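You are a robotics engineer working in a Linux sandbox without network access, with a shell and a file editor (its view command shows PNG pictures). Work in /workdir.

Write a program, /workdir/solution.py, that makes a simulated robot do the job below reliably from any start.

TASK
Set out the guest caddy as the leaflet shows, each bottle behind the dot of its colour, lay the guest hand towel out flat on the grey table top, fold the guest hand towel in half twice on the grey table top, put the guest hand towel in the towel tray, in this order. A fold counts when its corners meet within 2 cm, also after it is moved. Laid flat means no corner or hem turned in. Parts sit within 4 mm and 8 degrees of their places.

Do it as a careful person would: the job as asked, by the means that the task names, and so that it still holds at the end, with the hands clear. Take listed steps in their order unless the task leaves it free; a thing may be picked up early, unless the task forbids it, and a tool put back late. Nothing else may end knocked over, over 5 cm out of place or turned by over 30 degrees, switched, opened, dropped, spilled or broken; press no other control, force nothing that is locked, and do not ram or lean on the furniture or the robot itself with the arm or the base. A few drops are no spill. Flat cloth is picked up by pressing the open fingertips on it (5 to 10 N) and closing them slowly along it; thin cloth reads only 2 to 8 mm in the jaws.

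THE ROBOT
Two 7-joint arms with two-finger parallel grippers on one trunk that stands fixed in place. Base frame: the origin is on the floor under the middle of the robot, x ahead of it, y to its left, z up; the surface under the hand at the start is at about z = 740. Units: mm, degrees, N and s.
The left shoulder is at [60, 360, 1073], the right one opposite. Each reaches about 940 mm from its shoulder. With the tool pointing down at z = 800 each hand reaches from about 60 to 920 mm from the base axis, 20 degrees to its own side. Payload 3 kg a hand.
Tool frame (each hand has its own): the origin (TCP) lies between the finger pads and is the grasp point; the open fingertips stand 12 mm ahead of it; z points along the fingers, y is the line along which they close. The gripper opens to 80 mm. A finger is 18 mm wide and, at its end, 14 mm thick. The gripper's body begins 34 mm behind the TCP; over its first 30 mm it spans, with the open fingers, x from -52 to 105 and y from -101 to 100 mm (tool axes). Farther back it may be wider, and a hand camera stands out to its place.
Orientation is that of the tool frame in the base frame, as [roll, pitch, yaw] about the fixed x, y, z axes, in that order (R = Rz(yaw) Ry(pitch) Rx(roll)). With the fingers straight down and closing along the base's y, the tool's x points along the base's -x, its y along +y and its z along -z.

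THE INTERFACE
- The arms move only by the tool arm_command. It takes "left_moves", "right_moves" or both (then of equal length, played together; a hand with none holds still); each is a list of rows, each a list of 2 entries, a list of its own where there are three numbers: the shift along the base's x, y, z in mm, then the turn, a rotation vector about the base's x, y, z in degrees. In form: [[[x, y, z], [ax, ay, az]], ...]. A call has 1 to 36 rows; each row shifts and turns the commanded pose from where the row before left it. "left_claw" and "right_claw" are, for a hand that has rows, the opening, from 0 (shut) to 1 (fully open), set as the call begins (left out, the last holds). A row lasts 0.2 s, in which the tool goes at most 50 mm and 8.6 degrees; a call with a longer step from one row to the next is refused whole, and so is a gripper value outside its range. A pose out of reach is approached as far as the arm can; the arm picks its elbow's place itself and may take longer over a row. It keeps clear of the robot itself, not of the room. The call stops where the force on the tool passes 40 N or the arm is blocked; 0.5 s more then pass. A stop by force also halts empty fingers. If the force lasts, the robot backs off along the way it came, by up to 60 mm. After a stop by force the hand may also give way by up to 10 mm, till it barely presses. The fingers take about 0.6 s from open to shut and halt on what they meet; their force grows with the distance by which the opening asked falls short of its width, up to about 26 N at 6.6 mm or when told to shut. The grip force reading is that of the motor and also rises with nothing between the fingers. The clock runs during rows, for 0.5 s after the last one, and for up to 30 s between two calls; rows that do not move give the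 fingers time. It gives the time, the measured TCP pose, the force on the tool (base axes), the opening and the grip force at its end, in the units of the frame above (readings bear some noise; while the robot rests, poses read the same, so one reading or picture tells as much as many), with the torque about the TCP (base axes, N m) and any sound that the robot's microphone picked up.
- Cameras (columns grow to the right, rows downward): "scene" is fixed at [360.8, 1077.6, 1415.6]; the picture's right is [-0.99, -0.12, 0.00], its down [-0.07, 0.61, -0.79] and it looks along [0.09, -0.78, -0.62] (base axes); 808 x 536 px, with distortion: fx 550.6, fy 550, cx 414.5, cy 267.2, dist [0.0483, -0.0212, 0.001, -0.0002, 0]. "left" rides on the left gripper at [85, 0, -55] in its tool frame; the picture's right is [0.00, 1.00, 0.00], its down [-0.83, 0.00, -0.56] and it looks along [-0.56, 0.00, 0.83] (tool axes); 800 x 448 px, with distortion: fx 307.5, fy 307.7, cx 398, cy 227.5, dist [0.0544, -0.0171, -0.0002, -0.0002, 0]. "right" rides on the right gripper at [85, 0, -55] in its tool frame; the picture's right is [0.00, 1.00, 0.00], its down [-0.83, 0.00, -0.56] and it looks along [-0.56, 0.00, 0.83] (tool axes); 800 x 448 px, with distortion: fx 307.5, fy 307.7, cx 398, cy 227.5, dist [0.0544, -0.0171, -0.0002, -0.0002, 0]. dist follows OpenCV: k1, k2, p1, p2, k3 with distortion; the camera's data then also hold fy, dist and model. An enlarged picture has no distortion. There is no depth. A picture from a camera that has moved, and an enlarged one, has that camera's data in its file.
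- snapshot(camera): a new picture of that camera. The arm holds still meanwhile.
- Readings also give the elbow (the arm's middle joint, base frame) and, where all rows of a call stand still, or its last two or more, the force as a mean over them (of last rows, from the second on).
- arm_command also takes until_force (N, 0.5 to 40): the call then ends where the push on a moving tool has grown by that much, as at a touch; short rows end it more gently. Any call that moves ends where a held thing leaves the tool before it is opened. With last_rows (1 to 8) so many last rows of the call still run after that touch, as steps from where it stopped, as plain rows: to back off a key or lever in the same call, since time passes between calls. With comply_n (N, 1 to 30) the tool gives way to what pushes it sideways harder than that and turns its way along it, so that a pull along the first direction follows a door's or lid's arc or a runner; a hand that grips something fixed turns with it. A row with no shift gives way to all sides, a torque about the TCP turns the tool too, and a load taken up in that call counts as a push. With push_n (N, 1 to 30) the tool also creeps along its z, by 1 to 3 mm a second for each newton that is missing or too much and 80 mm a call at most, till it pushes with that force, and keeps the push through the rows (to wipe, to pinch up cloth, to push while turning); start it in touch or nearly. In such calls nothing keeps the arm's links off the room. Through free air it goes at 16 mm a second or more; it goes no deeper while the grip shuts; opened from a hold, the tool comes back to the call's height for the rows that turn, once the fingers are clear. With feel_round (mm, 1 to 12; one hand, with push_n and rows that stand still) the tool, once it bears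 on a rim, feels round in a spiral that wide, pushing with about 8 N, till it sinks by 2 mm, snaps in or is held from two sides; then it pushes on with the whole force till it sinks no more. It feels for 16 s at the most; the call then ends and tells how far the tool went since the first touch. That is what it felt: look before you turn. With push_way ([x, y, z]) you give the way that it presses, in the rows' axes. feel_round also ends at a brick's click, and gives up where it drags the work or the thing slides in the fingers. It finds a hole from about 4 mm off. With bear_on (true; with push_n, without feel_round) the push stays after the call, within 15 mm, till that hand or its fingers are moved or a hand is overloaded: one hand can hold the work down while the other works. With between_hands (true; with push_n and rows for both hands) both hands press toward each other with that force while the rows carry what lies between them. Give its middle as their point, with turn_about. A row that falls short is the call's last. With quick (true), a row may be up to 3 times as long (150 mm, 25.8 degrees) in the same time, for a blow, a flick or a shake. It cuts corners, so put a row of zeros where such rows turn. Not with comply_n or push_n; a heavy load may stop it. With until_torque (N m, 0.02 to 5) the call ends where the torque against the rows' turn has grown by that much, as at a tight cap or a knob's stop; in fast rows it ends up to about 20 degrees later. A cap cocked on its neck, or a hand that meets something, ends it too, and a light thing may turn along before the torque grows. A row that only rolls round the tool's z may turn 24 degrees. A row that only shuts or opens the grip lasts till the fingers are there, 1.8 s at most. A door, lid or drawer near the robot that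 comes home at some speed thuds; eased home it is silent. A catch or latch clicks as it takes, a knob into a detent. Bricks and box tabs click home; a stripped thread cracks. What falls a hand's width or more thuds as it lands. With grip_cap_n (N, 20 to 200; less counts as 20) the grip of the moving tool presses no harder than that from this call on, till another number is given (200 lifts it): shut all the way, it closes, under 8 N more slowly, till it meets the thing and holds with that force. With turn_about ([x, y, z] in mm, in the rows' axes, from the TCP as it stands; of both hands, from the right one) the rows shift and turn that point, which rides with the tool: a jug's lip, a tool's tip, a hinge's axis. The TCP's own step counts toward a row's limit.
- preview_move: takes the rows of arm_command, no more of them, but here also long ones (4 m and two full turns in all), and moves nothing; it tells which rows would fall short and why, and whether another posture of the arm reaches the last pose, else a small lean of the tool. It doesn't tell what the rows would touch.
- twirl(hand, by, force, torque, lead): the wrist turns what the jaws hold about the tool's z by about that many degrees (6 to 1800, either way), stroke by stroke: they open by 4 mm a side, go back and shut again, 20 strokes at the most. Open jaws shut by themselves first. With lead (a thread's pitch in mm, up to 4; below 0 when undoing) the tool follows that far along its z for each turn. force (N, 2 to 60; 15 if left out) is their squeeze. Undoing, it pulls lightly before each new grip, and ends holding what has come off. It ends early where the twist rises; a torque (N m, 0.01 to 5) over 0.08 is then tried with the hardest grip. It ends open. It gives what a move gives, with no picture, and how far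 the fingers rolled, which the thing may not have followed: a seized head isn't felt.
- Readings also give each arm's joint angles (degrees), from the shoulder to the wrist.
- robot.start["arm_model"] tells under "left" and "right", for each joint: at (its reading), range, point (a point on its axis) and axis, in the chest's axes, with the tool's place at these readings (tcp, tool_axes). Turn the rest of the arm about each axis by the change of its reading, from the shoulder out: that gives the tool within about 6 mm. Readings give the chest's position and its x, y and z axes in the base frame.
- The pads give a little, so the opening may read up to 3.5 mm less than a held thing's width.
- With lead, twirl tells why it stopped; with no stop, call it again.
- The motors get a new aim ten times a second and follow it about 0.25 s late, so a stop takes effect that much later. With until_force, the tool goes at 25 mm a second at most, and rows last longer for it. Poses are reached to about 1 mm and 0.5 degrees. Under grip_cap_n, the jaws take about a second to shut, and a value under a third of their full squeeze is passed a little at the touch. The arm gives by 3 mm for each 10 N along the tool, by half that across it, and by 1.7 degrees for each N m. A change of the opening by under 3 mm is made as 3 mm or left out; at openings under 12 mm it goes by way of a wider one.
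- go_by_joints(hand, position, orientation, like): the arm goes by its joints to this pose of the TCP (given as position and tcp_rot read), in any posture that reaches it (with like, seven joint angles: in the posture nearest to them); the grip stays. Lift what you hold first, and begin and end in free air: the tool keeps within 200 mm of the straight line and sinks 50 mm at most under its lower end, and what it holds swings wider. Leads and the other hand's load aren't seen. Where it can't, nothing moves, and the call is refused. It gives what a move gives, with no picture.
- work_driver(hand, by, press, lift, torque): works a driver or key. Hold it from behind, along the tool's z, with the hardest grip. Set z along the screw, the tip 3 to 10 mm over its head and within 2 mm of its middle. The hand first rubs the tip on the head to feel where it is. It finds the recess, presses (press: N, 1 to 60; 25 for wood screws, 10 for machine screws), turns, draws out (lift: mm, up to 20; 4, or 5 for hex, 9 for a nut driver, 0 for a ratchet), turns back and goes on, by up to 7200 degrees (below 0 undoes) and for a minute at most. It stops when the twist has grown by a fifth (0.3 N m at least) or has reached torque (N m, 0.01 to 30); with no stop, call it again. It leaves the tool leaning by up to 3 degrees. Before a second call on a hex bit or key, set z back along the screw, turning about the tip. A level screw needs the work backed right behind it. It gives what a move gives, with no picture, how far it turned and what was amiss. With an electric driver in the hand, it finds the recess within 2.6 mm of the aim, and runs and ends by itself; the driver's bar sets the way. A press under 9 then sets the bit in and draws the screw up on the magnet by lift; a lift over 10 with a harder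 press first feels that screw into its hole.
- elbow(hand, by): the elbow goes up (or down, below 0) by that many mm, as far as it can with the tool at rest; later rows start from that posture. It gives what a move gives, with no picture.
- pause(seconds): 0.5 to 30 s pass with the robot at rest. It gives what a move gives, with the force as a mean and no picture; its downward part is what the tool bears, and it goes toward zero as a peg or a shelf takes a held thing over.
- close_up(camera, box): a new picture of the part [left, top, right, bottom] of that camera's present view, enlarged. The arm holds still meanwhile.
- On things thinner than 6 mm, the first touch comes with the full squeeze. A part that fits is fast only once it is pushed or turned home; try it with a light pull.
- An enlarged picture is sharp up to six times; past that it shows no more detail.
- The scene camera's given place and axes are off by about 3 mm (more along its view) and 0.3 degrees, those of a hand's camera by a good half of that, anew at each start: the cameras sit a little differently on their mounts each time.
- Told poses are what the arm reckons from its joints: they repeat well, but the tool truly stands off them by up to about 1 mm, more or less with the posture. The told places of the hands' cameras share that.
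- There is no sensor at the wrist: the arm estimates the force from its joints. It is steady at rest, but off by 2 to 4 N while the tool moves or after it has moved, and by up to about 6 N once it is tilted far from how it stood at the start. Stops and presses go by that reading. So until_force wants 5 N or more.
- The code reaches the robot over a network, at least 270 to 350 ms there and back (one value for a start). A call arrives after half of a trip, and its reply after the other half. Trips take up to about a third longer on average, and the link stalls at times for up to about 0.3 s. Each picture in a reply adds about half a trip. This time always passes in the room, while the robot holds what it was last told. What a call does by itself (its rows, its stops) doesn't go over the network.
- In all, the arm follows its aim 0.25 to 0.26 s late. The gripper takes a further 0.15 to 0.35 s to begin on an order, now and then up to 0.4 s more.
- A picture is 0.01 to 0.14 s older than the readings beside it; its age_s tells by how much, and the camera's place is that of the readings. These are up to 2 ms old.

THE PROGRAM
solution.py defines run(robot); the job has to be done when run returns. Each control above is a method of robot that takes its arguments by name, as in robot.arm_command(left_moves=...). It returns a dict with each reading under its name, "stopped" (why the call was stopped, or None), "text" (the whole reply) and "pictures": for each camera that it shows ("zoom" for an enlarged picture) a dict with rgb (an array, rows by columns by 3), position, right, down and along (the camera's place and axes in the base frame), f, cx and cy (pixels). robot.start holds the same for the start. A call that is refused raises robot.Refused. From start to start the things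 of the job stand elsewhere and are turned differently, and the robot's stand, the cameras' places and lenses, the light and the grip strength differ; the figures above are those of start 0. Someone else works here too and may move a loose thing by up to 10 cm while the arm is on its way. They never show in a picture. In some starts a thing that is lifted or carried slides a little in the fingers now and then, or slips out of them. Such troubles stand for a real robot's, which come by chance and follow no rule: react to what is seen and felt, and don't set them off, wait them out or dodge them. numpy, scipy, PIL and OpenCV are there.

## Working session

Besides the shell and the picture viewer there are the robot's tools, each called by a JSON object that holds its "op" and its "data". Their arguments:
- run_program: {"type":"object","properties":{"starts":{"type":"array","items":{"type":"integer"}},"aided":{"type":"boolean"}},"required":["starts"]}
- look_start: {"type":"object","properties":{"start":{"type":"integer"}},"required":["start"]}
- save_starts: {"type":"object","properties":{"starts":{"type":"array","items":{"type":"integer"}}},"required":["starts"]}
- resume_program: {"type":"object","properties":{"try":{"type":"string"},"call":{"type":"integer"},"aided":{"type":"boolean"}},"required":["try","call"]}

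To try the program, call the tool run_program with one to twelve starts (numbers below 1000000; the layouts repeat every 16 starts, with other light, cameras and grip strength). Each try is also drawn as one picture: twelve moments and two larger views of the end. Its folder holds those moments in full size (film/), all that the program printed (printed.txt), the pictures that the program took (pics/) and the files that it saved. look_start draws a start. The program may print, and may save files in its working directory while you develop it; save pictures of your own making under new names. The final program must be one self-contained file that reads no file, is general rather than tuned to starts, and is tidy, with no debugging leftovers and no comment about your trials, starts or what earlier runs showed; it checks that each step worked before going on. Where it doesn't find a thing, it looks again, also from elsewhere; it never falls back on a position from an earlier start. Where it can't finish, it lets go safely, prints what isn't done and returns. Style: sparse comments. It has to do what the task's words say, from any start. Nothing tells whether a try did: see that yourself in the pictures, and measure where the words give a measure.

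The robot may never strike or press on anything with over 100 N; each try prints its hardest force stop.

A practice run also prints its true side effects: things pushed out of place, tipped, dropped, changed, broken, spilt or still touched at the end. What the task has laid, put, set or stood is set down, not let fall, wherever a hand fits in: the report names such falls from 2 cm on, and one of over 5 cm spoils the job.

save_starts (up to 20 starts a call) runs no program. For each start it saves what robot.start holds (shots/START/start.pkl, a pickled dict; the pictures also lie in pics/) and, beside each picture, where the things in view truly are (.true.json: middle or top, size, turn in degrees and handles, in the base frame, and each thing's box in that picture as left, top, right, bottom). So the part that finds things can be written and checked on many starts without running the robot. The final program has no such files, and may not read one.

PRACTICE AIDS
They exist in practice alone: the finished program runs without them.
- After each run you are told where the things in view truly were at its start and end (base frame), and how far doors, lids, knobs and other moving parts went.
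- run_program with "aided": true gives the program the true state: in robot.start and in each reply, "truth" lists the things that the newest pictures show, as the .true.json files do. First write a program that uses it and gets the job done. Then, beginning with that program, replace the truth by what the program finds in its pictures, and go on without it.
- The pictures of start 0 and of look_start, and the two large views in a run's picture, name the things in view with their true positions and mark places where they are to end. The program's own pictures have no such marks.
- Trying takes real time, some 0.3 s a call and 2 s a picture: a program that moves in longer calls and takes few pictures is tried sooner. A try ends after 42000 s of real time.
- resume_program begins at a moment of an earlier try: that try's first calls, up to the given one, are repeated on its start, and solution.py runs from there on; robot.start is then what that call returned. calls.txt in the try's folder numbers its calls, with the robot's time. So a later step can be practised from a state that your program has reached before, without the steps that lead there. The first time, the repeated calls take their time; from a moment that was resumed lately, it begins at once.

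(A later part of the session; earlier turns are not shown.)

```bash
cd /workdir; cat src/d_bench.py src/f_outline.py; cat dev/w0.py dev/w5.py
```

```text
# ---------------------------------------------------------------- the table

PARKED = {hand: vec(330, 680 * SIDE[hand], 1080, 10 * SIDE[hand], 0, 0) for hand in HANDS}
UPRIGHT_ARM = [-50, -10, 0, 135, 0, 55, -40]


def yaws(limit, step):
    return [turn(z=angle) for angle in range(-limit, limit + 1, step)]


class Bench:
    """What is known of the table and of the things on it."""

    def __init__(self, robot):
        self.arms = Arms(robot)
        self.eyes = Eyes(self.arms)
        self.parts = make_parts()
        self.caddy = self.leaflet = self.tray = self.edge = None
        self.rest = []
        self.cloth = np.zeros((0, 2))

    def headroom(self):
        """The height at which an empty hand passes over all parts."""
        return max([TABLE + 92] + [part.block(part.frame).top for part in self.parts if part.frame is not None]) + 60

    def park(self, hand):
        pose = self.arms.pose(hand)
        if norm((pose - PARKED[hand])[:3]) > 30:
            aside = eased({hand: moved(pose, (0, 150 * SIDE[hand]))})[hand]
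            if norm((pose - self.arms.pose(OTHER[hand]))[:2]) < 240 and not crowding(aside, 80, self.blocks()):
                self.arms.move(hand, aside)
            if self.arms.travel(hand, PARKED[hand], 980, gap=80) and abs(self.arms.now[hand + "_joint angles"][2]) > 18:
                self.arms.by_joints(hand, PARKED[hand], like=UPRIGHT_ARM)

    def look_at(self, xy, distance=450, hand=None):
        hand = hand or HANDS[int(xy[1] < 60)]
        poses = [looking(vec(xy, TABLE), distance, yaw, slant)
                 for slant in (4, 16, 30, -8, -20) for yaw in (0, azimuth(hand, xy))]
        self.park(OTHER[hand])
        self.arms.travel(hand, min(poses, key=lambda pose: strain(hand, pose)), 980, gap=80)
        return self.eyes.look(hand)

    def bodies(self, but=None):
        return [body for part in self.parts if part is not but and part.frame is not None for body in part.bodies()]

    def spot_caddy(self, view, hidden=()):
        view, best = view.without(self.bodies() + list(hidden)), (0, 0, None)
        if self.caddy is not None:
            frame, score = fit(CADDY, self.caddy, [view], on_table(7, 2.5))
            best = score, 1, frame
        if best[0] < 0.5:
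            spots = lattice((250, 850), (-900, 300), step=8)
            found = search(CADDY, [view], spots, TABLE, yaws(40, 5), on_table(10, 4), least=0.15)
            best = max([best] + found, key=lambda f: f[0])
        if best[0] < 0.42:
            return False
        for part in self.parts:
            if part.home:
                part.frame = best[2] @ np.linalg.inv(self.caddy) @ part.frame
        self.caddy = best[2]
        return True

    def spot_leaflet(self, views):
        spots = self.caddy[:2, 3] + lattice((80, 260), (-240, 240), step=7)
        found = search(LEAFLET, views, spots, TABLE, yaws(16, 2), on_table(10, 2), least=0.15)
        if found and found[0][0] > 0.3:
            self.leaflet = found[0][2]

    def spot_edge(self, view):
        y = view.eye[1]
        found = search(TABLE_EDGE, [view], lattice((120, self.caddy[0, 3] - 70), (y, y), step=4), TABLE, [np.eye(3)],
                       [slide((1, 0, 0), 6), pivot((0, 0, 1), 2)], least=0.4, tries=1)
        if found and found[0][0] > 0.4 and view.covers(carry(found[0][2], level((-25, -25), (-200, 200), 0, 100))):
            self.edge = found[0][2][0, 3]
        return self.edge is not None

    def spot_tray(self, views):
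        if self.tray is not None:
            frame, score = fit(TRAY, self.tray, views, on_table(7, 3))
            if score > 0.36 and sum(TRAY.matches(view, frame) for view in views) > 0.35:
                self.tray = frame
                return True
        spots = lattice((250, 850), (-150, 900), step=14)
        for score, _, frame in search(TRAY, views, spots, TABLE, yaws(90, 10), on_table(14, 6), 0.5, tries=5)[:1]:
            if score > 0.25 and (self.tray is None or max(TRAY.edges(view, frame)[3] for view in views) > 0.9):
                self.tray = frame
                return True
        return False

    def find_tray(self):
        places = [] if self.tray is None else [self.tray[:2, 3]] * 2
        for place in places[:1] + [vec(560, y) for y in (400, 650, 150)] + places[1:]:
            if self.spot_tray([self.look_at(place, 480)]) and norm(self.tray[:2, 3] - place) < 200:
                return
        raise GiveUp("the towel tray isn't found")

    def spot_cloth(self, view):
        mask = cv2.morphologyEx(np.uint8(view.mask("purple")) & view.open, cv2.MORPH_OPEN, np.ones((15, 15)))
        points = view.onto(np.argwhere(mask[::4, ::4])[:, ::-1] * 4, TABLE + 12) if mask.any() else np.zeros((0, 2))
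        self.cloth = np.unique((points / 20).round(), axis=0) * 20

    def get_bearings(self):
        views = itertools.chain(self.eyes.first.values(), (self.look_at(vec(520, y)) for y in (-300, -600, 0, 300)))
        if not any(self.spot_caddy(view) for view in views):
            raise GiveUp("the caddy isn't found")
        views = (self.look_at(self.caddy[:2, 3] - (back, -150)) for back in (220, 320, 420))
        if not any(self.spot_edge(view) for view in itertools.chain(self.eyes.first.values(), views)):
            raise GiveUp("the table's edge isn't found")
        views = [*self.eyes.first.values(), self.look_at(self.caddy[:2, 3] - (100, 0))]
        self.spot_caddy(views[-1])
        self.spot_leaflet(views)
        self.spot_tray([self.eyes.first["left"], self.eyes.look("left")])
        return views[-1]

    def fixtures(self):
        """Blocks for the things that are to stay where they are."""
        yaw = heading(self.caddy[:, 0])
        blocks = [Block(carry(self.caddy, (x, y, 0)), TABLE + top, half, yaw) for x, y, top, half in (
            (0, 0, CADDY_FLOOR, (67, 125)), (32, 0, CADDY_PLATE, (35, 125)), (*DISH_SEAT, 14, (30, 47)))]
        front = self.caddy @ upright((95, 0), 0) if self.leaflet is None else self.leaflet
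        blocks += [Block(carry(front, (97 + 12 * k, 0, 0)), TABLE + min(265, 24 * (k + 1) / LEAFLET_LEAN),
                         (97 - 12 * k, 340 if self.leaflet is None else 210), heading(front[:, 0])) for k in range(6)]
        if self.tray is not None:
            blocks.append(Block(self.tray[:3, 3], TABLE + 35, (131, 96), heading(self.tray[:, 0]), 14))
        return blocks + self.rest

    def blocks(self, but=None):
        return self.fixtures() + [p.block(p.frame) for p in self.parts if p is not but and p.frame is not None]




# ---------------------------------------------------------------- the towel's outline

WIDTH, LENGTH, LAYER = 297.0, 411.0, 6.0
Corner = namedtuple("Corner", "at inward angle doubt step")


def line_through(points):
    """The middle, direction and scatter of points along a line."""
    middle = points.mean(0)
    _, spread, axis = np.linalg.svd(points - middle, full_matrices=False)
    return middle, axis[0] * np.sign(axis[0] @ (points[-1] - points[0]) + 1e-9), spread[1] / math.sqrt(len(points))


def crossing(a, u, b, v):
    return a + u * ((b - a) @ left_of(v)) / (u @ left_of(v) + 1e-9)


class Outline:
    """The rim of the towel on the table, anticlockwise in steps of 2 mm, where it lies so many layers deep."""

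    def __init__(self, view, layers=1):
        self.points, self.seen, self.area, self.corners = np.zeros((0, 2)), np.zeros(0, bool), 0.0, []
        mask = cv2.morphologyEx(np.uint8(view.mask("purple")) & view.open, cv2.MORPH_CLOSE, np.ones((3, 3)))
        bulk = cv2.morphologyEx(mask, cv2.MORPH_OPEN, np.ones((15, 15)))
        _, pieces = cv2.connectedComponents(mask)
        spots = view.onto(np.argwhere(bulk[::4, ::4])[:, ::-1] * 4, TABLE) if bulk[::4, ::4].any() else np.zeros((0, 2))
        near = pieces[::4, ::4][bulk[::4, ::4] > 0][(np.abs(spots - (560, 50)) < (440, 700)).all(1)]
        if len(near) < 40:
            return
        large = cv2.resize(np.float32(pieces == np.bincount(near).argmax()), None, fx=3, fy=3)
        rims = cv2.findContours(np.uint8(large > 0.5), cv2.RETR_EXTERNAL, cv2.CHAIN_APPROX_NONE)[0]
        pixels = (max(rims, key=len)[:, 0] - 1) / 3
        high, low = view.onto(pixels, TABLE + LAYER * layers), view.onto(pixels, TABLE + 1)
        sense = np.sign(cv2.contourArea(np.float32(high), True))
        inward = sense * left_of(np.roll(high, -12, 0) - np.roll(high, 12, 0))
        points = np.where(((view.eye[:2] - high) * inward).sum(1, keepdims=True) < 0, low, high)[::int(sense)]
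        points = np.mean([np.roll(points, k, 0) for k in range(-3, 4)], 0)
        run = np.cumsum(norm(points - np.roll(points, 1, 0), axis=1))
        at = np.arange(0, run[-1], 2.0)
        self.points = np.column_stack([np.interp(at, run, c) for c in points.T])
        seen = cv2.erode(view.open, np.ones((7, 7)))[view.index(pixels)][::int(sense)]
        self.seen = np.interp(at, run, seen) > 0.99
        self.area = cv2.contourArea(np.float32(self.points)) / (WIDTH * LENGTH)
        self.find_corners()

    def find_corners(self):
        """A corner of the towel is square and sharp, between straight hems; a fold seldom is all that."""
        points = self.points
        before, after = unit(points - np.roll(points, 10, 0)), unit(np.roll(points, -10, 0) - points)
        bend = np.degrees(np.arctan2((left_of(before) * after).sum(1), (before * after).sum(1)))
        for i in np.flatnonzero((bend > 45) & (bend >= np.max([np.roll(bend, k) for k in range(-10, 11)], 0))):
            arms = [points.take(i + np.arange(*span), 0, mode="wrap") for span in ((-17, -2), (3, 18))]
            if self.seen.take(i + np.arange(-9, 10), mode="wrap").all():
                (a, u, first), (b, v, second) = map(line_through, arms)
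                angle, tip = 180 - wrap(heading(v) - heading(u), 90), crossing(a, u, b, v)
                blunt = norm(points.take(i + np.arange(-4, 5), 0, mode="wrap") - tip, axis=1).min()
                doubt = abs(angle - 88) / 15 + blunt / 3 + (first + second) / 1.5
                self.corners.append(Corner(tip if blunt < 6 else points[i], unit(v - u), angle, doubt, i))

    def plain_spot(self, step):
        middle, along, _ = line_through(self.points.take(step + np.arange(-12, 13), 0, mode="wrap"))
        return Corner(middle, left_of(along), 180.0, 3.5, step % len(self.points))

    def hems(self):
        """(doubt, first end, second end) for stretches of the rim that may be a short hem, likeliest first."""
        pairs, found = list(itertools.permutations(self.corners, 2)), []
        for corner in self.corners:
            pairs += [(corner, self.plain_spot(corner.step + 140)), (self.plain_spot(corner.step - 140), corner)]
        for a, b in pairs:
            chord, rim = norm(a.at - b.at), 2 * ((b.step - a.step) % len(self.points))
            if 190 < chord < 420:
                misfit = min(abs(rim - WIDTH), abs(rim - LENGTH) + 30) / 20 + (rim - chord) / 40
                found.append((a.doubt + b.doubt + misfit, a, b))
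        return sorted(found, key=lambda hem: hem[0])

    @property
    def middle(self):
        return (self.points.min(0) + self.points.max(0)) / 2

    def inside(self, xy):
        return cv2.pointPolygonTest(np.float32(self.points), tuple(xy), True)

    def square_corner(self, xy, yaw, within):
        """Where the outermost layers near xy end, for a corner that points toward yaw; None if it isn't in view."""
        near = np.flatnonzero(norm(self.points - xy, axis=1) < within)
        if not len(near):
            return None
        tip = near[np.argmax(self.points[near] @ way(yaw))]
        steps = tip + np.arange(-14, 15)
        rim, normals = self.points.take(steps, 0, mode="wrap"), way(yaw + vec(-45, 45))
        corner = (rim @ normals.T).max(0) @ normals
        good = self.seen.take(steps[7:-7], mode="wrap").all() and norm(corner - self.points[tip]) < 19
        return corner if good else None

    def quad(self):
        """The corners at the far right, far left, near left and near right; None if it has no four."""
        yaws = wrap(cv2.minAreaRect(np.float32(self.points))[2], 0, 90) + vec(-45, 45, 135, 225)
        corners = [self.square_corner(self.middle, yaw, LENGTH) for yaw in yaws]
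        return None if any(corner is None for corner in corners) else np.array(corners)

    def is_rectangle(self, depth, width, slack):
        quad = self.quad()
        if quad is None:
            return False
        lengths = norm(quad - np.roll(quad, 1, 0), axis=1)
        filled = self.area * WIDTH * LENGTH / cv2.contourArea(np.float32(quad))
        return np.abs(lengths - [depth, width] * 2).max() < slack and abs(filled - 1) < 0.07


def top_corner(view, near, normals, layers):
    """The corner of the uppermost layer: going outward along either normal, it ends at the first dark line."""
    steps, ends = np.arange(-70.0, 36.0), vec(-25, -25)
    for k in (0, 1, 0, 1):
        beside = ends[1 - k] - np.arange(7, 24, 2)
        spots = near + steps[:, None, None] * normals[k] + beside[:, None] * normals[1 - k]
        pixels = np.float32(view.pixels(at_height(spots, TABLE + LAYER * layers)))
        profile = np.log(cv2.remap(np.float32(view.image[..., 0]), pixels, None, cv2.INTER_LINEAR).clip(0.02))
        dark = np.flatnonzero(np.median(profile[:-4] - profile[4:], 1) > 0.14)
        if not len(dark):
            return None
        ends[k] = steps[dark[0] + 3]
    return near + ends @ normals
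import random
rnd=random.SystemRandom()
def tw():
    t=SPY.truth.get('guest hand towel'); return np.array(t['own_corners'],float) if t else np.zeros((4,3))
def twlog(tag):
    t=SPY.truth.get('guest hand towel')
    log(SPY.n,SPY.t,tag,*((np.int32(t['own_corners']).tolist(),t['lies_open'],t['top_z']) if t else ()))
def jaw(A,h): return [np.int32(carry(np.linalg.inv(A.frame(h)),x).round()).tolist() for x in tw() if norm(x-A.frame(h)[:3,3])<55 and x[2]>765]
def who(c,C):
    d=norm(C[:,:2]-c.at,axis=1); return int(d.argmin()) if d.min()<14 else '-'
def heights(A,h,inw):
    F=A.frame(h); g=A.gap(h); t=carry(F,[(0,g/2+3,12),(0,-g/2-3,12)]); t=t[np.argsort(-t[:,:2]@inw)]; return (t[:,2]-740).round(1).tolist()
def I(x): return np.int32(np.round(x)).tolist()
NOTE={}
def trace_towel():
    trace(Towel,'choose_site',lambda s:f'{s.near} {s.far} {s.sideways} edge {s.bench.edge:.0f}')
    trace(Towel,'pinch',lambda s,p,g:f'L{g.layers} d{g.depth} c{g.clearance} gap{[NOTE.pop("gap"+h,None) for h in p]} {[NOTE.pop(h,None) for h in p]} pitch{[I(p[h][4:]@way(p[h][3])) for h in p]} at{[I(p[h][:2]) for h in p]}',False)
    trace(Towel,'pleat',lambda s,p:f'{[s.arms.gap(h) for h in p]} {[I(s.arms.pose(h)) for h in p]}',False)
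    for n in ('put_down','drag','shake_out','fold'): trace(Towel,n,args=False)
    trace(Towel,'draw_taut')
    fq=Towel.squeeze
    def squeeze(s,inward,pinch):
        for h in inward: NOTE[h]=heights(s.arms,h,inward[h]),I(s.arms.now[h+'_contact_force'][2])
        fq(s,inward,pinch)
        for h in inward: NOTE['gap'+h]=s.arms.gap(h)
    Towel.squeeze=squeeze
    f=Towel.sight
    def sight(s,c,o,l,w):
        r=f(s,c,o,l,w); C=tw()
        if w==25 or not r: log(SPY.n,' sight',w,r and [I(r[h]-c[h]) for h in r],'jaw',[jaw(s.arms,h) for h in HANDS],[s.arms.gap(h) for h in HANDS])
        return r
    Towel.sight=sight
    g=Towel.spread
    def spread(s,o):
        log('   hems',' '.join(f'{who(a,tw())}{who(b,tw())}:{d:.1f}' for d,a,b in o.hems()[:4])); return g(s,o)
    Towel.spread=spread
    fg=Towel.gauge
    def gauge(s,hand,target,normals,layers):
        r=fg(s,hand,target,normals,layers); C=tw(); C=C[norm(C[:,:2]-target,axis=1)<70]; C=C[np.argsort(C[:,2])]
        log(SPY.n,' gauge',hand[0],layers,r and (I(r[0]),I(r[1])),'truth low..top',[I(normals@(c[:2]-target))+[int(c[2]-740)] for c in C]); return r
    Towel.gauge=gauge
def sides(o):
    q=o.quad(); return q is not None and I(norm(q-np.roll(q,1,0),axis=1))
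def loose(b):
    b.rest=[Block(t['centre'],t['foot_top_z'][1],vec(t['size'][:2])/2,t['yaw']) for n,t in SPY.truth.items() if n in NAMES.values() and 'brush' not in n or n=='toothbrush rest']
def flat(T,rounds=6):
    for k in range(rounds+1):
        o=T.look(); twlog(f'look a{o.area:.2f} {sides(o)}')
        if o.is_rectangle(*SHAPES[0]): return o
        if k<rounds: T.spread(o)
def spreadof(C): return I(max(norm(a-b) for a in C for b in C))
def trayerr(b):
    t=SPY.truth.get('towel tray')
    return t and b.tray is not None and (I(b.tray[:2,3]-t['centre'][:2]),I(wrap(heading(b.tray[:,0])-t['yaw']-90,0,180)))
def rel(C,o,order):
    q=o.quad(); C=C[order]
    if q is None: return None
    i=norm(q-C[:,:2].mean(0),axis=1).argmin(); a,b=sorted((q[i]-q[i-1],q[i]-q[(i+1)%4]),key=norm)[::-1]
    return [I([(c-C[0])[:2]@unit(a),(c-C[0])[:2]@unit(b),c[2]-740]) for c in C],spreadof(C[:,:2])
def packet(o): return o.quad() is not None and (o.is_rectangle(207,153,40) or o.is_rectangle(153,207,40))
def hemfirst(T,o):
    q=o.quad(); i=norm(q-tw()[:,:2].mean(0),axis=1).argmin()
    if norm(q[i]-q[i-1])<norm(q[i]-q[(i+1)%4]): T.sideways=1; return np.roll(q,1-i,0)
    T.sideways=-1; return np.roll(q,-i,0)
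def kinks():
    C=tw(); out=[]
    for i in np.argsort(C[:,0])[:2]:
        a,b,c=C[i-1,:2],C[i-2,:2],C[i-3,:2]; p=a+c-b; u,v=sorted((p-a,p-c),key=norm)[::-1]
        out.append((int(i),I([(C[i,:2]-p)@unit(u),(C[i,:2]-p)@unit(v),C[i,2]-743])))
    return out,I(norm(np.subtract(*C[np.argsort(C[:,0])[:2],:2])))
def views(T,o,floor):
    q=o.quad(); b=T.bench
    if q is None: return
    i=norm(q-tw()[:,:2].mean(0),axis=1).argmin(); c=q[i]; yaw=heading(unit(q[i-1]-c)+unit(q[(i+1)%4]-c))
    hand=min(HANDS,key=lambda h:norm(b.arms.pose(h)[:2]-c)); tgt=vec(c+10*way(yaw),floor+15)
    for slant,turns in((0,(0,-45,45,90,-90,180)),(48,(0,-25,25))):
        cost,pose=min(((strain(hand,p)+crowding(p,80,b.blocks())+.1*abs(k),p) for k in turns for p in [looking(tgt,170,easy_yaw(hand,c,yaw+k),slant)]),key=cost_of)
        if cost<math.inf: b.arms.travel(hand,pose,850,gap=80); T.eyes.look(hand); log(SPY.n,'VIEW',slant,floor)
def single():
    d=rnd.choice([28,34,34,43]); return Pinch(1,d,d+7,1.0,rnd.choice([8,14,24]),35+.5*(d-34))
def cycle(T,b):
    global SINGLE,FIRST,DOUBLE,PACKET
    A=b.arms; T.sideways=T.planned; laid=False
    for k in range(8):
        o=T.look(); twlog(f'look a{o.area:.2f} {sides(o)}')
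        if laid and o.area>.93: log('LAID',SINGLE.depth,SINGLE.from_side,kinks())
        if o.is_rectangle(*SHAPES[0]): break
        if SPY.t>880 or k==7: return
        SINGLE=single(); T.spread(o); laid=True
    FIRST=single(); k0=kinks()
    for k in range(3):
        r=T.first_fold(o.quad())
        if r is not None: break
        o=T.look(1)
        if not o.is_rectangle(*SHAPES[0]): return twlog('lost')
    else: return T.spread(o)
    o=T.look(2); C=tw(); C=C[np.argsort(C[:,1])]; e=lambda P:I(np.subtract(*P[np.argsort(-P[:,2])])); log(SPY.t,'ERR1',FIRST.depth,FIRST.from_side,r and round(min(r,999)),e(C[2:]),e(C[:2]),sides(o),T.sideways,'far',I(C[:,0].mean()-T.far[0]))
    if not o.is_rectangle(207,297,30): return twlog('lost')
    d=rnd.choice([48,54,60]); DOUBLE=Pinch(2,d,d+6,.3,rnd.choice([10,18,36]),46+.5*(d-48))
    for k in range(3):
        r=T.second_fold(o.quad())
        if r is not None: break
        o=T.look(2)
        if not o.is_rectangle(207,297,35): return twlog('lost')
    o=T.look(4); order=np.argsort(tw()[:,2]); log(SPY.t,'ERR2',d,DOUBLE.from_side,r and round(min(r,999)),rel(tw(),o,order),sides(o),trayerr(b))
    home=o.middle
    if packet(o): views(T,o,740)
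    for n in range(3):
        if not packet(o) or spreadof(tw()[:,:2])>45: return twlog('lost')
        T.from_corner=rnd.choice([18,37,55]); d=rnd.choice([62,73]); PACKET=PACKET._replace(depth=d,gap=d+7,in_jaws=44+.5*(d-56))
        T.drop,T.away=rnd.choice([(28,0),(40,20)])
        tray=n==2 and rnd.random()<.6; q=hemfirst(T,o)
        if tray: b.find_tray()
        F=b.tray; middle,axis,floor=(F[:2,3],F[:2,0],746) if tray else (home,vec(1,0),740)
        r=T.stow(q,middle,axis,floor); o=T.look(4)
        q=o.quad(); yaw=q is not None and I(wrap(heading(q[0]-q[3]+q[1]-q[2])-heading(axis),0,90))
        log(SPY.n,SPY.t,'TRIAL',T.from_corner,d,T.drop,'tray'*tray,r,rel(tw(),o,order),'mid',I([(o.middle-middle)@axis,(o.middle-middle)@left_of(axis)]),yaw,sides(o))
        if packet(o): views(T,o,floor)
@guarded
def run(robot):
    trace_towel()
    b=Bench(robot); b.get_bearings(); loose(b); T=Towel(b); T.choose_site(); T.planned=T.sideways
    while SPY.t<760: cycle(T,b)
```

```bash
cd /workdir; cat src/b_sight.py; cat dev/mk.sh dev/dbg.py dev/c3.py dev/lt.sh dev/snap.py
```

```text
# ---------------------------------------------------------------- pictures

# Hue, its tolerance and least saturation, in the plane (log R/G, log B/G) with the table at 0.
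COLOURS = {"pink": (15, 20, 0.22), "purple": (62, 22, 0.22), "teal": (180, 20, 0.2), "green": (-137, 20, 0.25),
           "yellow": (-83, 12, 0.45), "wood": (-61, 14, 0.33), "cream": (-72, 36, 0.06)}
OPPONENT = np.float32([[0.33, 0.34, 0.33], [1, -1, 0], [0, 0.8, -0.8]])
EDGE_HALF = 0.03


class View:
    """A picture, balanced so that the table is grey with brightness 1, and its camera."""

    def __init__(self, picture, tint=np.float32(1), shift=(0, 0, 0)):
        self.camera = rigid(np.column_stack([picture[k] for k in ("right", "down", "along")]), picture["position"])
        self.camera[:3, 3] = carry(self.camera, shift)
        self.focal, self.centre = vec(picture["f"], picture.get("fy", picture["f"])), vec(picture["cx"], picture["cy"])
        self.dist = vec(picture.get("dist", np.zeros(5)))
        rgb = (picture["rgb"].astype(np.float32) + 3) / tint
        soft = cv2.GaussianBlur(rgb, (0, 0), 1.0)
        red, blue = np.log(soft[..., 0] / soft[..., 1]), np.log(soft[..., 2] / soft[..., 1])
        self.hue, self.saturation = np.degrees(np.arctan2(blue, red)), np.hypot(red, blue)
        plain = soft[:290, :, 1][self.saturation[:290] < 0.05]
        level = np.median(plain) if plain.size > 2000 else 170.0
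        self.bright = soft[..., 1] / level
        self.image = cv2.GaussianBlur(rgb / level, (0, 0), 0.7) @ OPPONENT.T
        self.open = np.ones(self.hue.shape, np.uint8)
        self.open[:2] = self.open[-2:] = self.open[:, :2] = self.open[:, -2:] = 0
        self.masks, self.slopes = {}, None

    @property
    def eye(self):
        return self.camera[:3, 3]

    def pixels(self, points):
        local = (points - self.eye) @ self.camera[:3, :3]
        flat = local[..., :2] / np.maximum(local[..., 2:], 1)
        r2 = np.minimum((flat ** 2).sum(-1, keepdims=True), 3)
        bent = flat * (1 + r2 * (self.dist[0] + r2 * self.dist[1]) + 2 * flat @ self.dist[[3, 2], None])
        return (bent + r2 * self.dist[[3, 2]]) * self.focal + self.centre

    def onto(self, pixels, z):
        """Where the rays through these pixels meet the height z."""
        lens = np.array([[self.focal[0], 0, self.centre[0]], [0, self.focal[1], self.centre[1]], [0, 0, 1]])
        flat = cv2.undistortPoints(np.asarray(pixels, float).reshape(-1, 1, 2), lens, self.dist)
        rays = at_height(flat.reshape(-1, 2), 1) @ self.camera[:3, :3].T
        return self.eye[:2] + rays[:, :2] * (z - self.eye[2]) / np.minimum(rays[:, 2:], -0.02)

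    def index(self, pixels):
        rows, columns = self.open.shape
        return (np.clip(pixels[..., 1] + 0.5, 0, rows - 1).astype(int),
                np.clip(pixels[..., 0] + 0.5, 0, columns - 1).astype(int))

    def hide(self, points):
        """Takes what lies behind this convex body out of the view."""
        points = points[(points - self.eye) @ self.camera[:3, 2] > 15]
        if len(points) > 2:
            cv2.fillConvexPoly(self.open, cv2.convexHull(np.int32(self.pixels(points).clip(-4000, 4000))), 0)

    def without(self, bodies):
        view = copy.copy(self)
        view.open = self.open.copy()
        for body in bodies:
            view.hide(body)
        return view

    def mask(self, colour):
        if colour not in self.masks:
            if colour == "table":
                found = (self.saturation < 0.07) & (self.bright > 0.45) & (self.bright < 1.3)
            elif colour == "white":
                found = (self.saturation < 0.2) & (self.bright > 1.13)
            elif colour == "pale":
                ground = cv2.medianBlur(np.uint8(self.bright.clip(0, 1.7) * 150), 151) / 150
                found = (self.bright > 1.04 * ground) & (self.saturation < 0.13)
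            elif colour == "ridge":
                size = int(9 * self.focal[0] / max(self.eye[2] - 825, 100)) | 1
                kernel = cv2.getStructuringElement(cv2.MORPH_ELLIPSE, (size + 2, size + 2))
                found = (cv2.morphologyEx(self.bright, cv2.MORPH_TOPHAT, kernel) > 0.04) & (self.saturation < 0.2)
            else:
                hue, tolerance, least = COLOURS[colour]
                found = (np.abs(wrap(self.hue - hue)) < tolerance) & (self.saturation > least)
                if colour == "cream":
                    found &= (self.saturation < 0.3) & (self.bright > 1)
            self.masks[colour] = found
        return self.masks[colour]

    def shows(self, colour, points):
        where = self.index(self.pixels(points))
        return self.mask(colour)[where] & (self.open[where] > 0)

    def covers(self, points):
        return self.open[self.index(self.pixels(points))].all()

    def edginess(self, pixels, normals):
        """From 0 to 1, how strong an edge lies across each normal."""
        if self.slopes is None:
            dx, dy = (cv2.Sobel(self.image, cv2.CV_32F, i, 1 - i, scale=1 / 8) for i in (1, 0))
            xx, xy, yy = (cv2.blur((a * b).sum(-1), (3, 3)) for a, b in ((dx, dx), (dx, dy), (dy, dy)))
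            self.slopes = np.dstack([xx + yy, xx - yy, 2 * xy])
        where = self.index(pixels)
        total, even, odd = np.moveaxis(self.slopes[where], -1, 0)
        agree = (even * (normals[:, 0] ** 2 - normals[:, 1] ** 2) + odd * 2 * normals.prod(1)) / (total + 1e-9)
        strength = np.sqrt(total)
        return np.where(self.open[where], strength / (strength + EDGE_HALF) * np.maximum(agree, 0) ** 2, 0.15)

    def edge_near(self, pixels, normals, span):
        """Offset along each normal of the best edge within the span, and its strength."""
        steps = np.arange(-span - 1.5, span + 1.6, 0.5)
        grid = (pixels[:, None] + steps[:, None] * normals[:, None]).astype(np.float32)
        along = left_of(normals)[:, None].astype(np.float32)
        profile = sum(cv2.remap(self.image, grid + k * along, None, cv2.INTER_LINEAR, borderMode=cv2.BORDER_REPLICATE)
                      for k in (-1, 0, 1)) / 3
        slope, steps = norm(profile[:, 4:] - profile[:, :-4], axis=2) / 2, steps[2:-2]
        before, here, after = slope[:, :-2], slope[:, 1:-1], slope[:, 2:]
        merit = here * ((here >= before) & (here >= after)) * (1 - 0.5 * (steps[1:-1] / span) ** 2)
        pick = np.arange(len(pixels)), merit.argmax(1)
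        fine = (after - before)[pick] / np.maximum((2 * here - before - after)[pick], 1e-6) / 4
        return steps[1:-1][pick[1]] + fine.clip(-0.25, 0.25), merit[pick] / (merit[pick] + EDGE_HALF)


# ---------------------------------------------------------------- fitting shapes to pictures

def ring(radius, z, half=(0, 0), middle=(0, 0), count=32):
    """A closed level loop: a circle, or a rectangle with corners of that radius."""
    spokes = way((np.arange(count + 1) + 0.5) * 360 / count)
    return at_height(vec(middle) + np.sign(spokes) * half + radius * spokes, z)


def spaced(view, frame, line, spacing=4.0):
    """Evenly spaced points of a line of the shape, with their pixels and normals in the picture."""
    line = np.vstack([np.linspace(a, b, 2 + int(norm(b - a) // 20))[:-1] for a, b in zip(line, line[1:])] + [line[-1:]])
    run = vec(0, np.cumsum(norm(np.diff(view.pixels(carry(frame, line)).clip(-100, 900), axis=0), axis=1)))
    count = int(np.clip(run[-1] / spacing, 2, 120))
    at = (np.arange(count) + 0.5) * run[-1] / count
    points, back, forth = (np.column_stack([np.interp(at + d, run, c) for c in line.T]) for d in (0, -0.7, 0.7))
    pixels, back, forth = (view.pixels(carry(frame, p)) for p in (points, back, forth))
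    return points, pixels, left_of(unit(forth - back))


class Shape:
    """How a thing looks: convex bodies give its outline, lines on its top are always seen, bands round
    its z axis from their side. Probes are (colour, points that have it, points that don't); it may have
    others for when it has fallen over."""

    def __init__(self, bodies=(), lines=(), bands=(), probes=(), fallen=None):
        self.bodies, self.lines, self.bands, self.probes, self.fallen = bodies, lines, bands, probes, fallen or probes

    def probes_for(self, rotation):
        return self.probes if stands(rotation) else self.fallen

    def edges(self, view, frame):
        eye = carry(np.linalg.inv(frame), view.eye)
        found = [spaced(view, frame, line) for line in self.lines]
        for band in self.bands:
            points, pixels, normals = spaced(view, frame, band)
            facing = (unit(points[:, :2]) * unit(eye - points)[:, :2]).sum(1) > 0.12
            found.append((points[facing], pixels[facing], normals[facing]))
        shadows = [np.float32(view.pixels(carry(frame, body))) for body in self.bodies]
        hulls = [cv2.convexHull(shadow, returnPoints=False).ravel() for shadow in shadows]
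        for i, (body, hull) in enumerate(zip(self.bodies, hulls)):
            points, pixels, normals = spaced(view, frame, body[np.append(hull, hull[0])])
            others = [shadows[k][hulls[k]] for k in range(len(hulls)) if k != i]
            outer = np.array([all(cv2.pointPolygonTest(o, tuple(p), True) < -0.1 for o in others) for p in pixels])
            found.append((points[outer], pixels[outer], normals[outer]))
        points, pixels, normals = map(np.vstack, zip(*found))
        seen = view.open[view.index(pixels)] > 0
        return carry(frame, points[seen]), pixels[seen], normals[seen], seen.mean()

    def likeness(self, view, rotation, origins):
        """From 0 to 1, how well the colours agree for the shape at each origin."""
        total, probes = 0, self.probes_for(rotation)
        for colour, inside, outside in probes:
            have, lack = (view.shows(colour, origins[:, None] + p @ rotation.T).mean(1) for p in (inside, outside))
            total = total + have - lack
        return total / len(probes)

    def matches(self, view, frame):
        return float(self.likeness(view, frame[:3, :3], frame[None, :3, 3])[0])


def slide(direction, span):
    return vec(direction, 0, 0, 0), span


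def pivot(axis, span):
    return vec(0, 0, 0, axis), span


def on_table(span, angle=0.0):
    return [slide((1, 0, 0), span), slide((0, 1, 0), span)] + [pivot((0, 0, 1), angle)] * bool(angle)


def fit(shape, frame, views, freedoms, about=None):
    """Moves the frame within its freedoms till the shape's edges lie on those of the pictures.
    Gives the frame and a score from 0 to 1."""
    twists, spans = np.array([f[0] for f in freedoms]), vec([f[1] for f in freedoms])
    about = frame[:3, 3].copy() if about is None else about

    def motion(amounts):
        twist = amounts @ twists
        rotation = turn(*twist[3:])
        return rigid(rotation, about + twist[:3] - rotation @ about)

    score, total = 0.0, np.zeros(len(spans))
    for coarse, span in ((1, 0), (4, 0), (0, 3.0), (0, 2.0), (0, 1.5), (0, 1.5)):
        nudges = [motion(total + 0.1 * e) @ np.linalg.inv(motion(total)) for e in np.eye(len(spans))]
        sights = []
        for view in views:
            points, pixels, normals, _ = shape.edges(view, motion(total) @ frame)
            if len(points) >= 10:
                drift = np.stack([view.pixels(carry(nudge, points)) - pixels for nudge in nudges]) * 10
                sights.append((view, pixels, normals, drift))
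        if not sights:
            return frame, 0.0
        across = np.vstack([(drift * normals).sum(-1).T for _, _, normals, drift in sights])
        if coarse:
            counts = np.maximum(spans / coarse * np.sqrt((across ** 2).mean(0)) / 1.1, 0.6)
            counts = (counts * min(1, (6000 / np.prod(2 * counts + 1)) ** (1 / len(spans)))).round()
            steps = [np.arange(-n, n + 1) * s / coarse / max(n, 1) for n, s in zip(counts, spans)]
            grid = np.stack(np.meshgrid(*steps), -1).reshape(-1, len(spans))
            some = slice(None, None, len(across) // 150 + 1)
            merit = np.hstack([view.edginess(pixels[some] + np.tensordot(grid, drift[:, some], 1), normals[some])
                               for view, pixels, normals, drift in sights]).mean(1)
            total += grid[np.argmax(merit - 0.01 * ((grid / spans) ** 2).sum(1))]
            continue
        offset, strength = np.hstack([view.edge_near(pixels, normals, span) for view, pixels, normals, _ in sights])
        change = np.zeros(len(spans))
        for _ in range(4):
            weight = strength / (1 + ((offset - across @ change) / (0.3 * span)) ** 2)
            stiffness = across.T @ (across * weight[:, None]) + np.diag(1 / spans ** 2)
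            change = np.linalg.solve(stiffness, across.T @ (offset * weight) - total / spans ** 2)
        total += change
        score = np.mean(strength * (np.abs(offset - across @ change) < 1.0))
    return motion(total) @ frame, float(score)


def search(shape, views, spots, z, rotations, freedoms, least=0.3, tries=3):
    """Looks for a shape at these spots of the table; gives (edge score, colour score, frame), best first."""
    origins, guesses = at_height(spots, z), []
    for rotation in rotations:
        colour, inside, _ = shape.probes_for(rotation)[0]
        seeds = origins[:, None] + inside[::len(inside) // 5] @ rotation.T
        near = origins[sum(view.shows(colour, seeds).sum(1) for view in views) > 1]
        likeness = sum(shape.likeness(view, rotation, near) for view in views)
        guesses += [(likeness[i], near[i], rotation) for i in np.argsort(-likeness)[:150] if likeness[i] > least]
    found, tried = [], []
    for _, origin, rotation in sorted(guesses, key=lambda guess: -guess[0]):
        if len(tried) < tries and all(norm(origin - other) > 14 for other in tried):
            tried.append(origin)
            frame, score = fit(shape, rigid(rotation, origin), views, freedoms)
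            found.append((score, sum(shape.matches(view, frame) for view in views), frame))
    return sorted(found, key=lambda f: -f[0] - 0.5 * f[1])


def box(x, y, z):
    return lattice(x, y, z, step=1000)


def sides(*corners):
    return [np.array(pair, float) for pair in zip(corners, corners[1:])]


PADS = Shape(lines=[np.array(line) * (1, side, 1) for side in (1, -1) for line in (
    [(9, 41.5, 9.55), (9, 48, 9.55)], [(9, 49.6, 8), (9, 49.6, -4)], [(7, 48.7, -5.35), (-7, 48.7, -5.35)],
    [(-9, 48, -5.2), (-9, 41.5, -5.2)], [(-9, 40.35, -4), (-9, 40.35, 0)])])
PADS_BIAS = vec(-0.15, -0.6, 0.5)


def table_tint(picture):
    """The colour that the grey table has in this camera."""
    pixels = lattice((8, 790), (8, 296), step=5).astype(int)
    x = View(picture).onto(pixels, TABLE)[:, 0]
    pixels = pixels[np.abs(x - 510) <= max(110, np.percentile(np.abs(x - 510), 15))]
    rgb = cv2.blur(picture["rgb"], (5, 5))[pixels[:, 1], pixels[:, 0]] + 3.0
    chroma, mode = np.log(rgb[:, ::2] / rgb[:, 1:2]), np.zeros(2)
    for width in (0.16, 0.1, 0.06, 0.04, 0.03, 0.03):
        away = norm(chroma - mode, axis=1)
        mode = np.median(chroma[away <= max(width, np.percentile(away, 3))], 0)
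    return np.float32(np.exp([mode[0], 0, mode[1]]))


def looking(target, distance, yaw, slant):
    """A pose from which the hand's camera sees the target, well clear of the fingers."""
    pose = vec(0, 0, 0, yaw, (slant - 24) * way(yaw))
    pose[:3] = target - axes(pose) @ (CAMERA_AT + distance * turn(y=-24)[:, 2])
    return pose


class Eyes:
    """The hand cameras; the place of each is set right by the sight of its own finger pads."""

    def __init__(self, arms):
        self.arms, self.tint, self.shift, self.first = arms, {}, {}, {}
        for hand in HANDS:
            picture, tool = arms.robot.start["pictures"][hand], arms.frame(hand)
            self.tint[hand] = table_tint(picture)
            view = View(picture, self.tint[hand])
            seen, score = fit(PADS, tool, [view], [slide(*f) for f in zip(view.camera[:3, :3].T, (7, 7, 12))])
            self.shift[hand] = ((tool - seen)[:3, 3] @ view.camera[:3, :3] + PADS_BIAS) * (score > 0.45)
            self.first[hand] = self.view(hand, picture)

    def view(self, hand, picture):
        view = View(picture, self.tint[hand], self.shift[hand])
        for each in HANDS:
            for finger in np.split(fingers(self.arms.gap(each)), 2):
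                view.hide(carry(self.arms.frame(each), finger))
        view.hide(carry(self.arms.frame(OTHER[hand]), PALM))
        return view

    def look(self, hand):
        return self.view(hand, self.arms.robot.snapshot(camera=hand)["pictures"][hand])


#!/bin/bash
cd /workdir; fs=""; for f in "$@"; do fs="$fs dev/$f.py"; done; cat src/*.py dev/dbg.py dev/c3.py $fs > solution.py; python -m py_compile solution.py && wc -l solution.py
import time
np.set_printoptions(suppress=True,precision=1,linewidth=200)
def log(*a):
    with open('log.txt','a') as f: f.write(' '.join(map(str,a))+'\n')
class Spy:
    def __init__(s,r): s._r=r; s.start=r.start; s.Refused=r.Refused; s.truth={}; s.n=0; s.t=0; s.note(r.start)
    def note(s,r):
        for t in r.get('truth') or []:
            if 'centre' in t or t['name']=='grey table top': s.truth[t['name']]=t
        s.seen=[t['name'] for t in r.get('truth') or []]
    def __getattr__(s,n):
        f=getattr(s._r,n)
        def g(**k):
            try: r=f(**k)
            except s.Refused as e:
                log('  REFUSED',n,e); raise
            s.n+=1; s.t=r.get('t',s.t)
            if 'pictures' in r and r['pictures']:
                s.note(r)
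                if r.get('truth'):
                    import json; json.dump(r['truth'],open(f'truth_{s.n:03d}.json','w'))
            if n=='preview_move':
                if 'every row is' not in r['text']: log('  PREVIEW',s.n,r['text'][:260])
            elif r.get('stopped'): log('  STOP',s.n,s.t,r['stopped'][:160])
            for a in r:
                if 'out of reach' in a: log('  SHORT',s.n,s.t,a,r[a])
            return r
        return g

def guarded(f):
    def run(robot):
        global SPY
        SPY=Spy(robot)
        try: f(SPY)
        except Exception:
            import traceback; log('CRASH',traceback.format_exc()[-900:])
    return run
NAMES={'green bottle':'guest shampoo bottle','yellow bottle':'guest conditioner bottle','pink bottle':'guest lotion bottle','beaker':'guest beaker','toothbrush':'guest toothbrush','soap dish':'guest soap dish','soap':'guest soap'}
SPY=None
def short(a):
    if isinstance(a,Part): return a.name
    if isinstance(a,Plan): return f'Plan({a.cost:.0f} {a.hand} {a.pick.round()} {a.place.round()})'
    if isinstance(a,np.ndarray) and a.shape==(4,4): return f'F{a[:3,3]}{Rotation.from_matrix(a[:3,:3]).as_euler("xyz",degrees=True)}'
    if isinstance(a,(View,Shape)): return '.'
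    if isinstance(a,(list,tuple)): return '['+' '.join(map(short,a[:4]))+']'
    if isinstance(a,(float,np.floating)): return f'{a:.2f}'
    return str(a)
def tr(n):
    t=SPY.truth.get(NAMES.get(n,n)); return t and f"T{t['centre'][:2]} z{t['foot_top_z'][0]} tilt{t['tilt']} yaw{t['yaw']}"+('' if NAMES.get(n,n) in SPY.seen else '?')
LAST=[]
_fit=fit
def fit(*a,**k):
    r=_fit(*a,**k); LAST.append(round(r[1],2)); return r
def trace(cls,name,extra=lambda s,*a:'',args=True):
    f=getattr(cls,name)
    def g(s,*a,**k):
        n=len(LAST); t0=time.process_time(); r=f(s,*a,**k); dt=time.process_time()-t0
        log(SPY.n,SPY.t,name,*(short(x) for x in a if args or isinstance(x,Part)),'->',short(r),LAST[n:][:5] or '',extra(s,*a),f'cpu{dt:.0f}' if dt>2 else ''); return r
    setattr(cls,name,g)
def err(s,p,*a):
    t=SPY.truth.get(NAMES[p.name]); return 'None '+str(tr(p.name)) if p.frame is None or not t else f'err{p.middle()-t["centre"]}'
def trace_caddy():
    trace(Caddy,'detect',err); trace(Caddy,'recover',err); trace(Caddy,'carrying_height',args=False); trace(Caddy,'see_brush_in_hole',lambda s,*a:tr('toothbrush')); trace(Caddy,'plan'); trace(Caddy,'pick',lambda s,p,pl:f'gap {s.arms.gap(pl.hand)} {tr(p.name)}',False)
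    trace(Caddy,'gauge',lambda s,p,h,held,v:f'from {short(held)} gap {s.arms.gap(h)} {tr(p.name)}',False); trace(Caddy,'gauge_brush',args=False); trace(Caddy,'lower',args=False)
    trace(Caddy,'is_home',lambda s,p,v:f'{tr(p.name)} seat{s.seat(p)[:2,3]} caddy{s.bench.caddy[:2,3]} {tr("guest caddy")}'); trace(Caddy,'set_down',args=False); trace(Caddy,'set_out')
    trace(Bench,'get_bearings',lambda s:f'{short(s.caddy)} {short(s.leaflet)} {short(s.tray)} {s.edge}')
    f=Caddy.refit
    def refit(s,p,v,**k):
        r=f(s,p,v,**k)
        if not r or v.eye[2]<1100: log(SPY.n,'  refit',p.name,r,LAST[-1],err(s,p))
        return r
    Caddy.refit=refit
    f2=Bench.spot_caddy
    def sc(s,*a):
        n=len(LAST); r=f2(s,*a); t=SPY.truth.get('guest caddy')
        if len(LAST)>n+1 or LAST[-1]<.6: log(SPY.n,'  spot_caddy',r,LAST[n:],t and s.caddy is not None and s.caddy[:2,3]-t['centre'][:2])
        return r
    Bench.spot_caddy=sc
#!/bin/bash
# lt.sh RUN STARTS... : condensed towel logs
r=$1; shift
for s in "$@"; do echo "== $s"; sed 's/\.0\b//g; s/  */ /g; s/, /,/g; s/; the commanded.*//; s/-> None//; s/Pinch(layers=1,//; s/\],\[/|/g; s/\[\[/[/g; s/\]\]/]/g; s/stopped in row//; s/out of reach,approached as far as the arm can//' runs/${r}_start$s/log.txt | grep -v "${X:-^zzz}" | cut -c1-${W:-170}; done
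import sys; sys.path.insert(0,'/workdir/dev')
from data import *
for f in sorted(glob.glob('/workdir/src/*.py')): exec(compile(open(f).read(),f,'exec'))
np.set_printoptions(suppress=True,precision=0,linewidth=200)
def I(x): return np.int32(np.round(x)).tolist()
def picat(run,s,n):
    d=f'/workdir/runs/{run}_start{s}'
    snaps=[int(l.split()[0]) for l in open(d+'/calls.txt') if 'snapshot' in l]
    k=[i for i,c in enumerate(snaps) if c<=n][-1]
    f=[f for f in sorted(glob.glob(d+'/pics/*.png')) if not os.path.basename(f).startswith('000')][k]
    h='left' if 'left' in f else 'right'; p=loadpic(f); g=f'{d}/truth_{snaps[k]:03d}.json'
    T={t['name']:t for t in json.load(open(g))} if os.path.exists(g) else {}
    return View(p,table_tint(loadpic(f'{d}/pics/000_{h}.png'))),p['rgb'],T
def sheet(ims,cols,out='/workdir/dev/a.png'):
    ims=list(ims); ims+=[ims[0]*0]*(-len(ims)%cols)
    cv2.imwrite(out,np.vstack([np.hstack(ims[i:i+cols]) for i in range(0,len(ims),cols)])[:,:,::-1])
def patch(v,rgb,xyz,r,size,marks=(),text=''):
    c=v.pixels(vec(xyz)); k=size/2/r; M=np.float32([[k,0,size/2-k*c[0]],[0,k,size/2-k*c[1]]]); im=cv2.warpAffine(rgb,M,(size,size),flags=cv2.INTER_CUBIC)
    for m,col in zip(marks,[(255,0,0),(255,255,0),(0,255,0),(0,255,255),(255,255,255),(0,0,0)]): cv2.circle(im,tuple(I(M@vec(v.pixels(vec(m)),1))),3,col,-1)
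    cv2.putText(im,text,(3,14),0,.45,(255,0,0),1); return im
```

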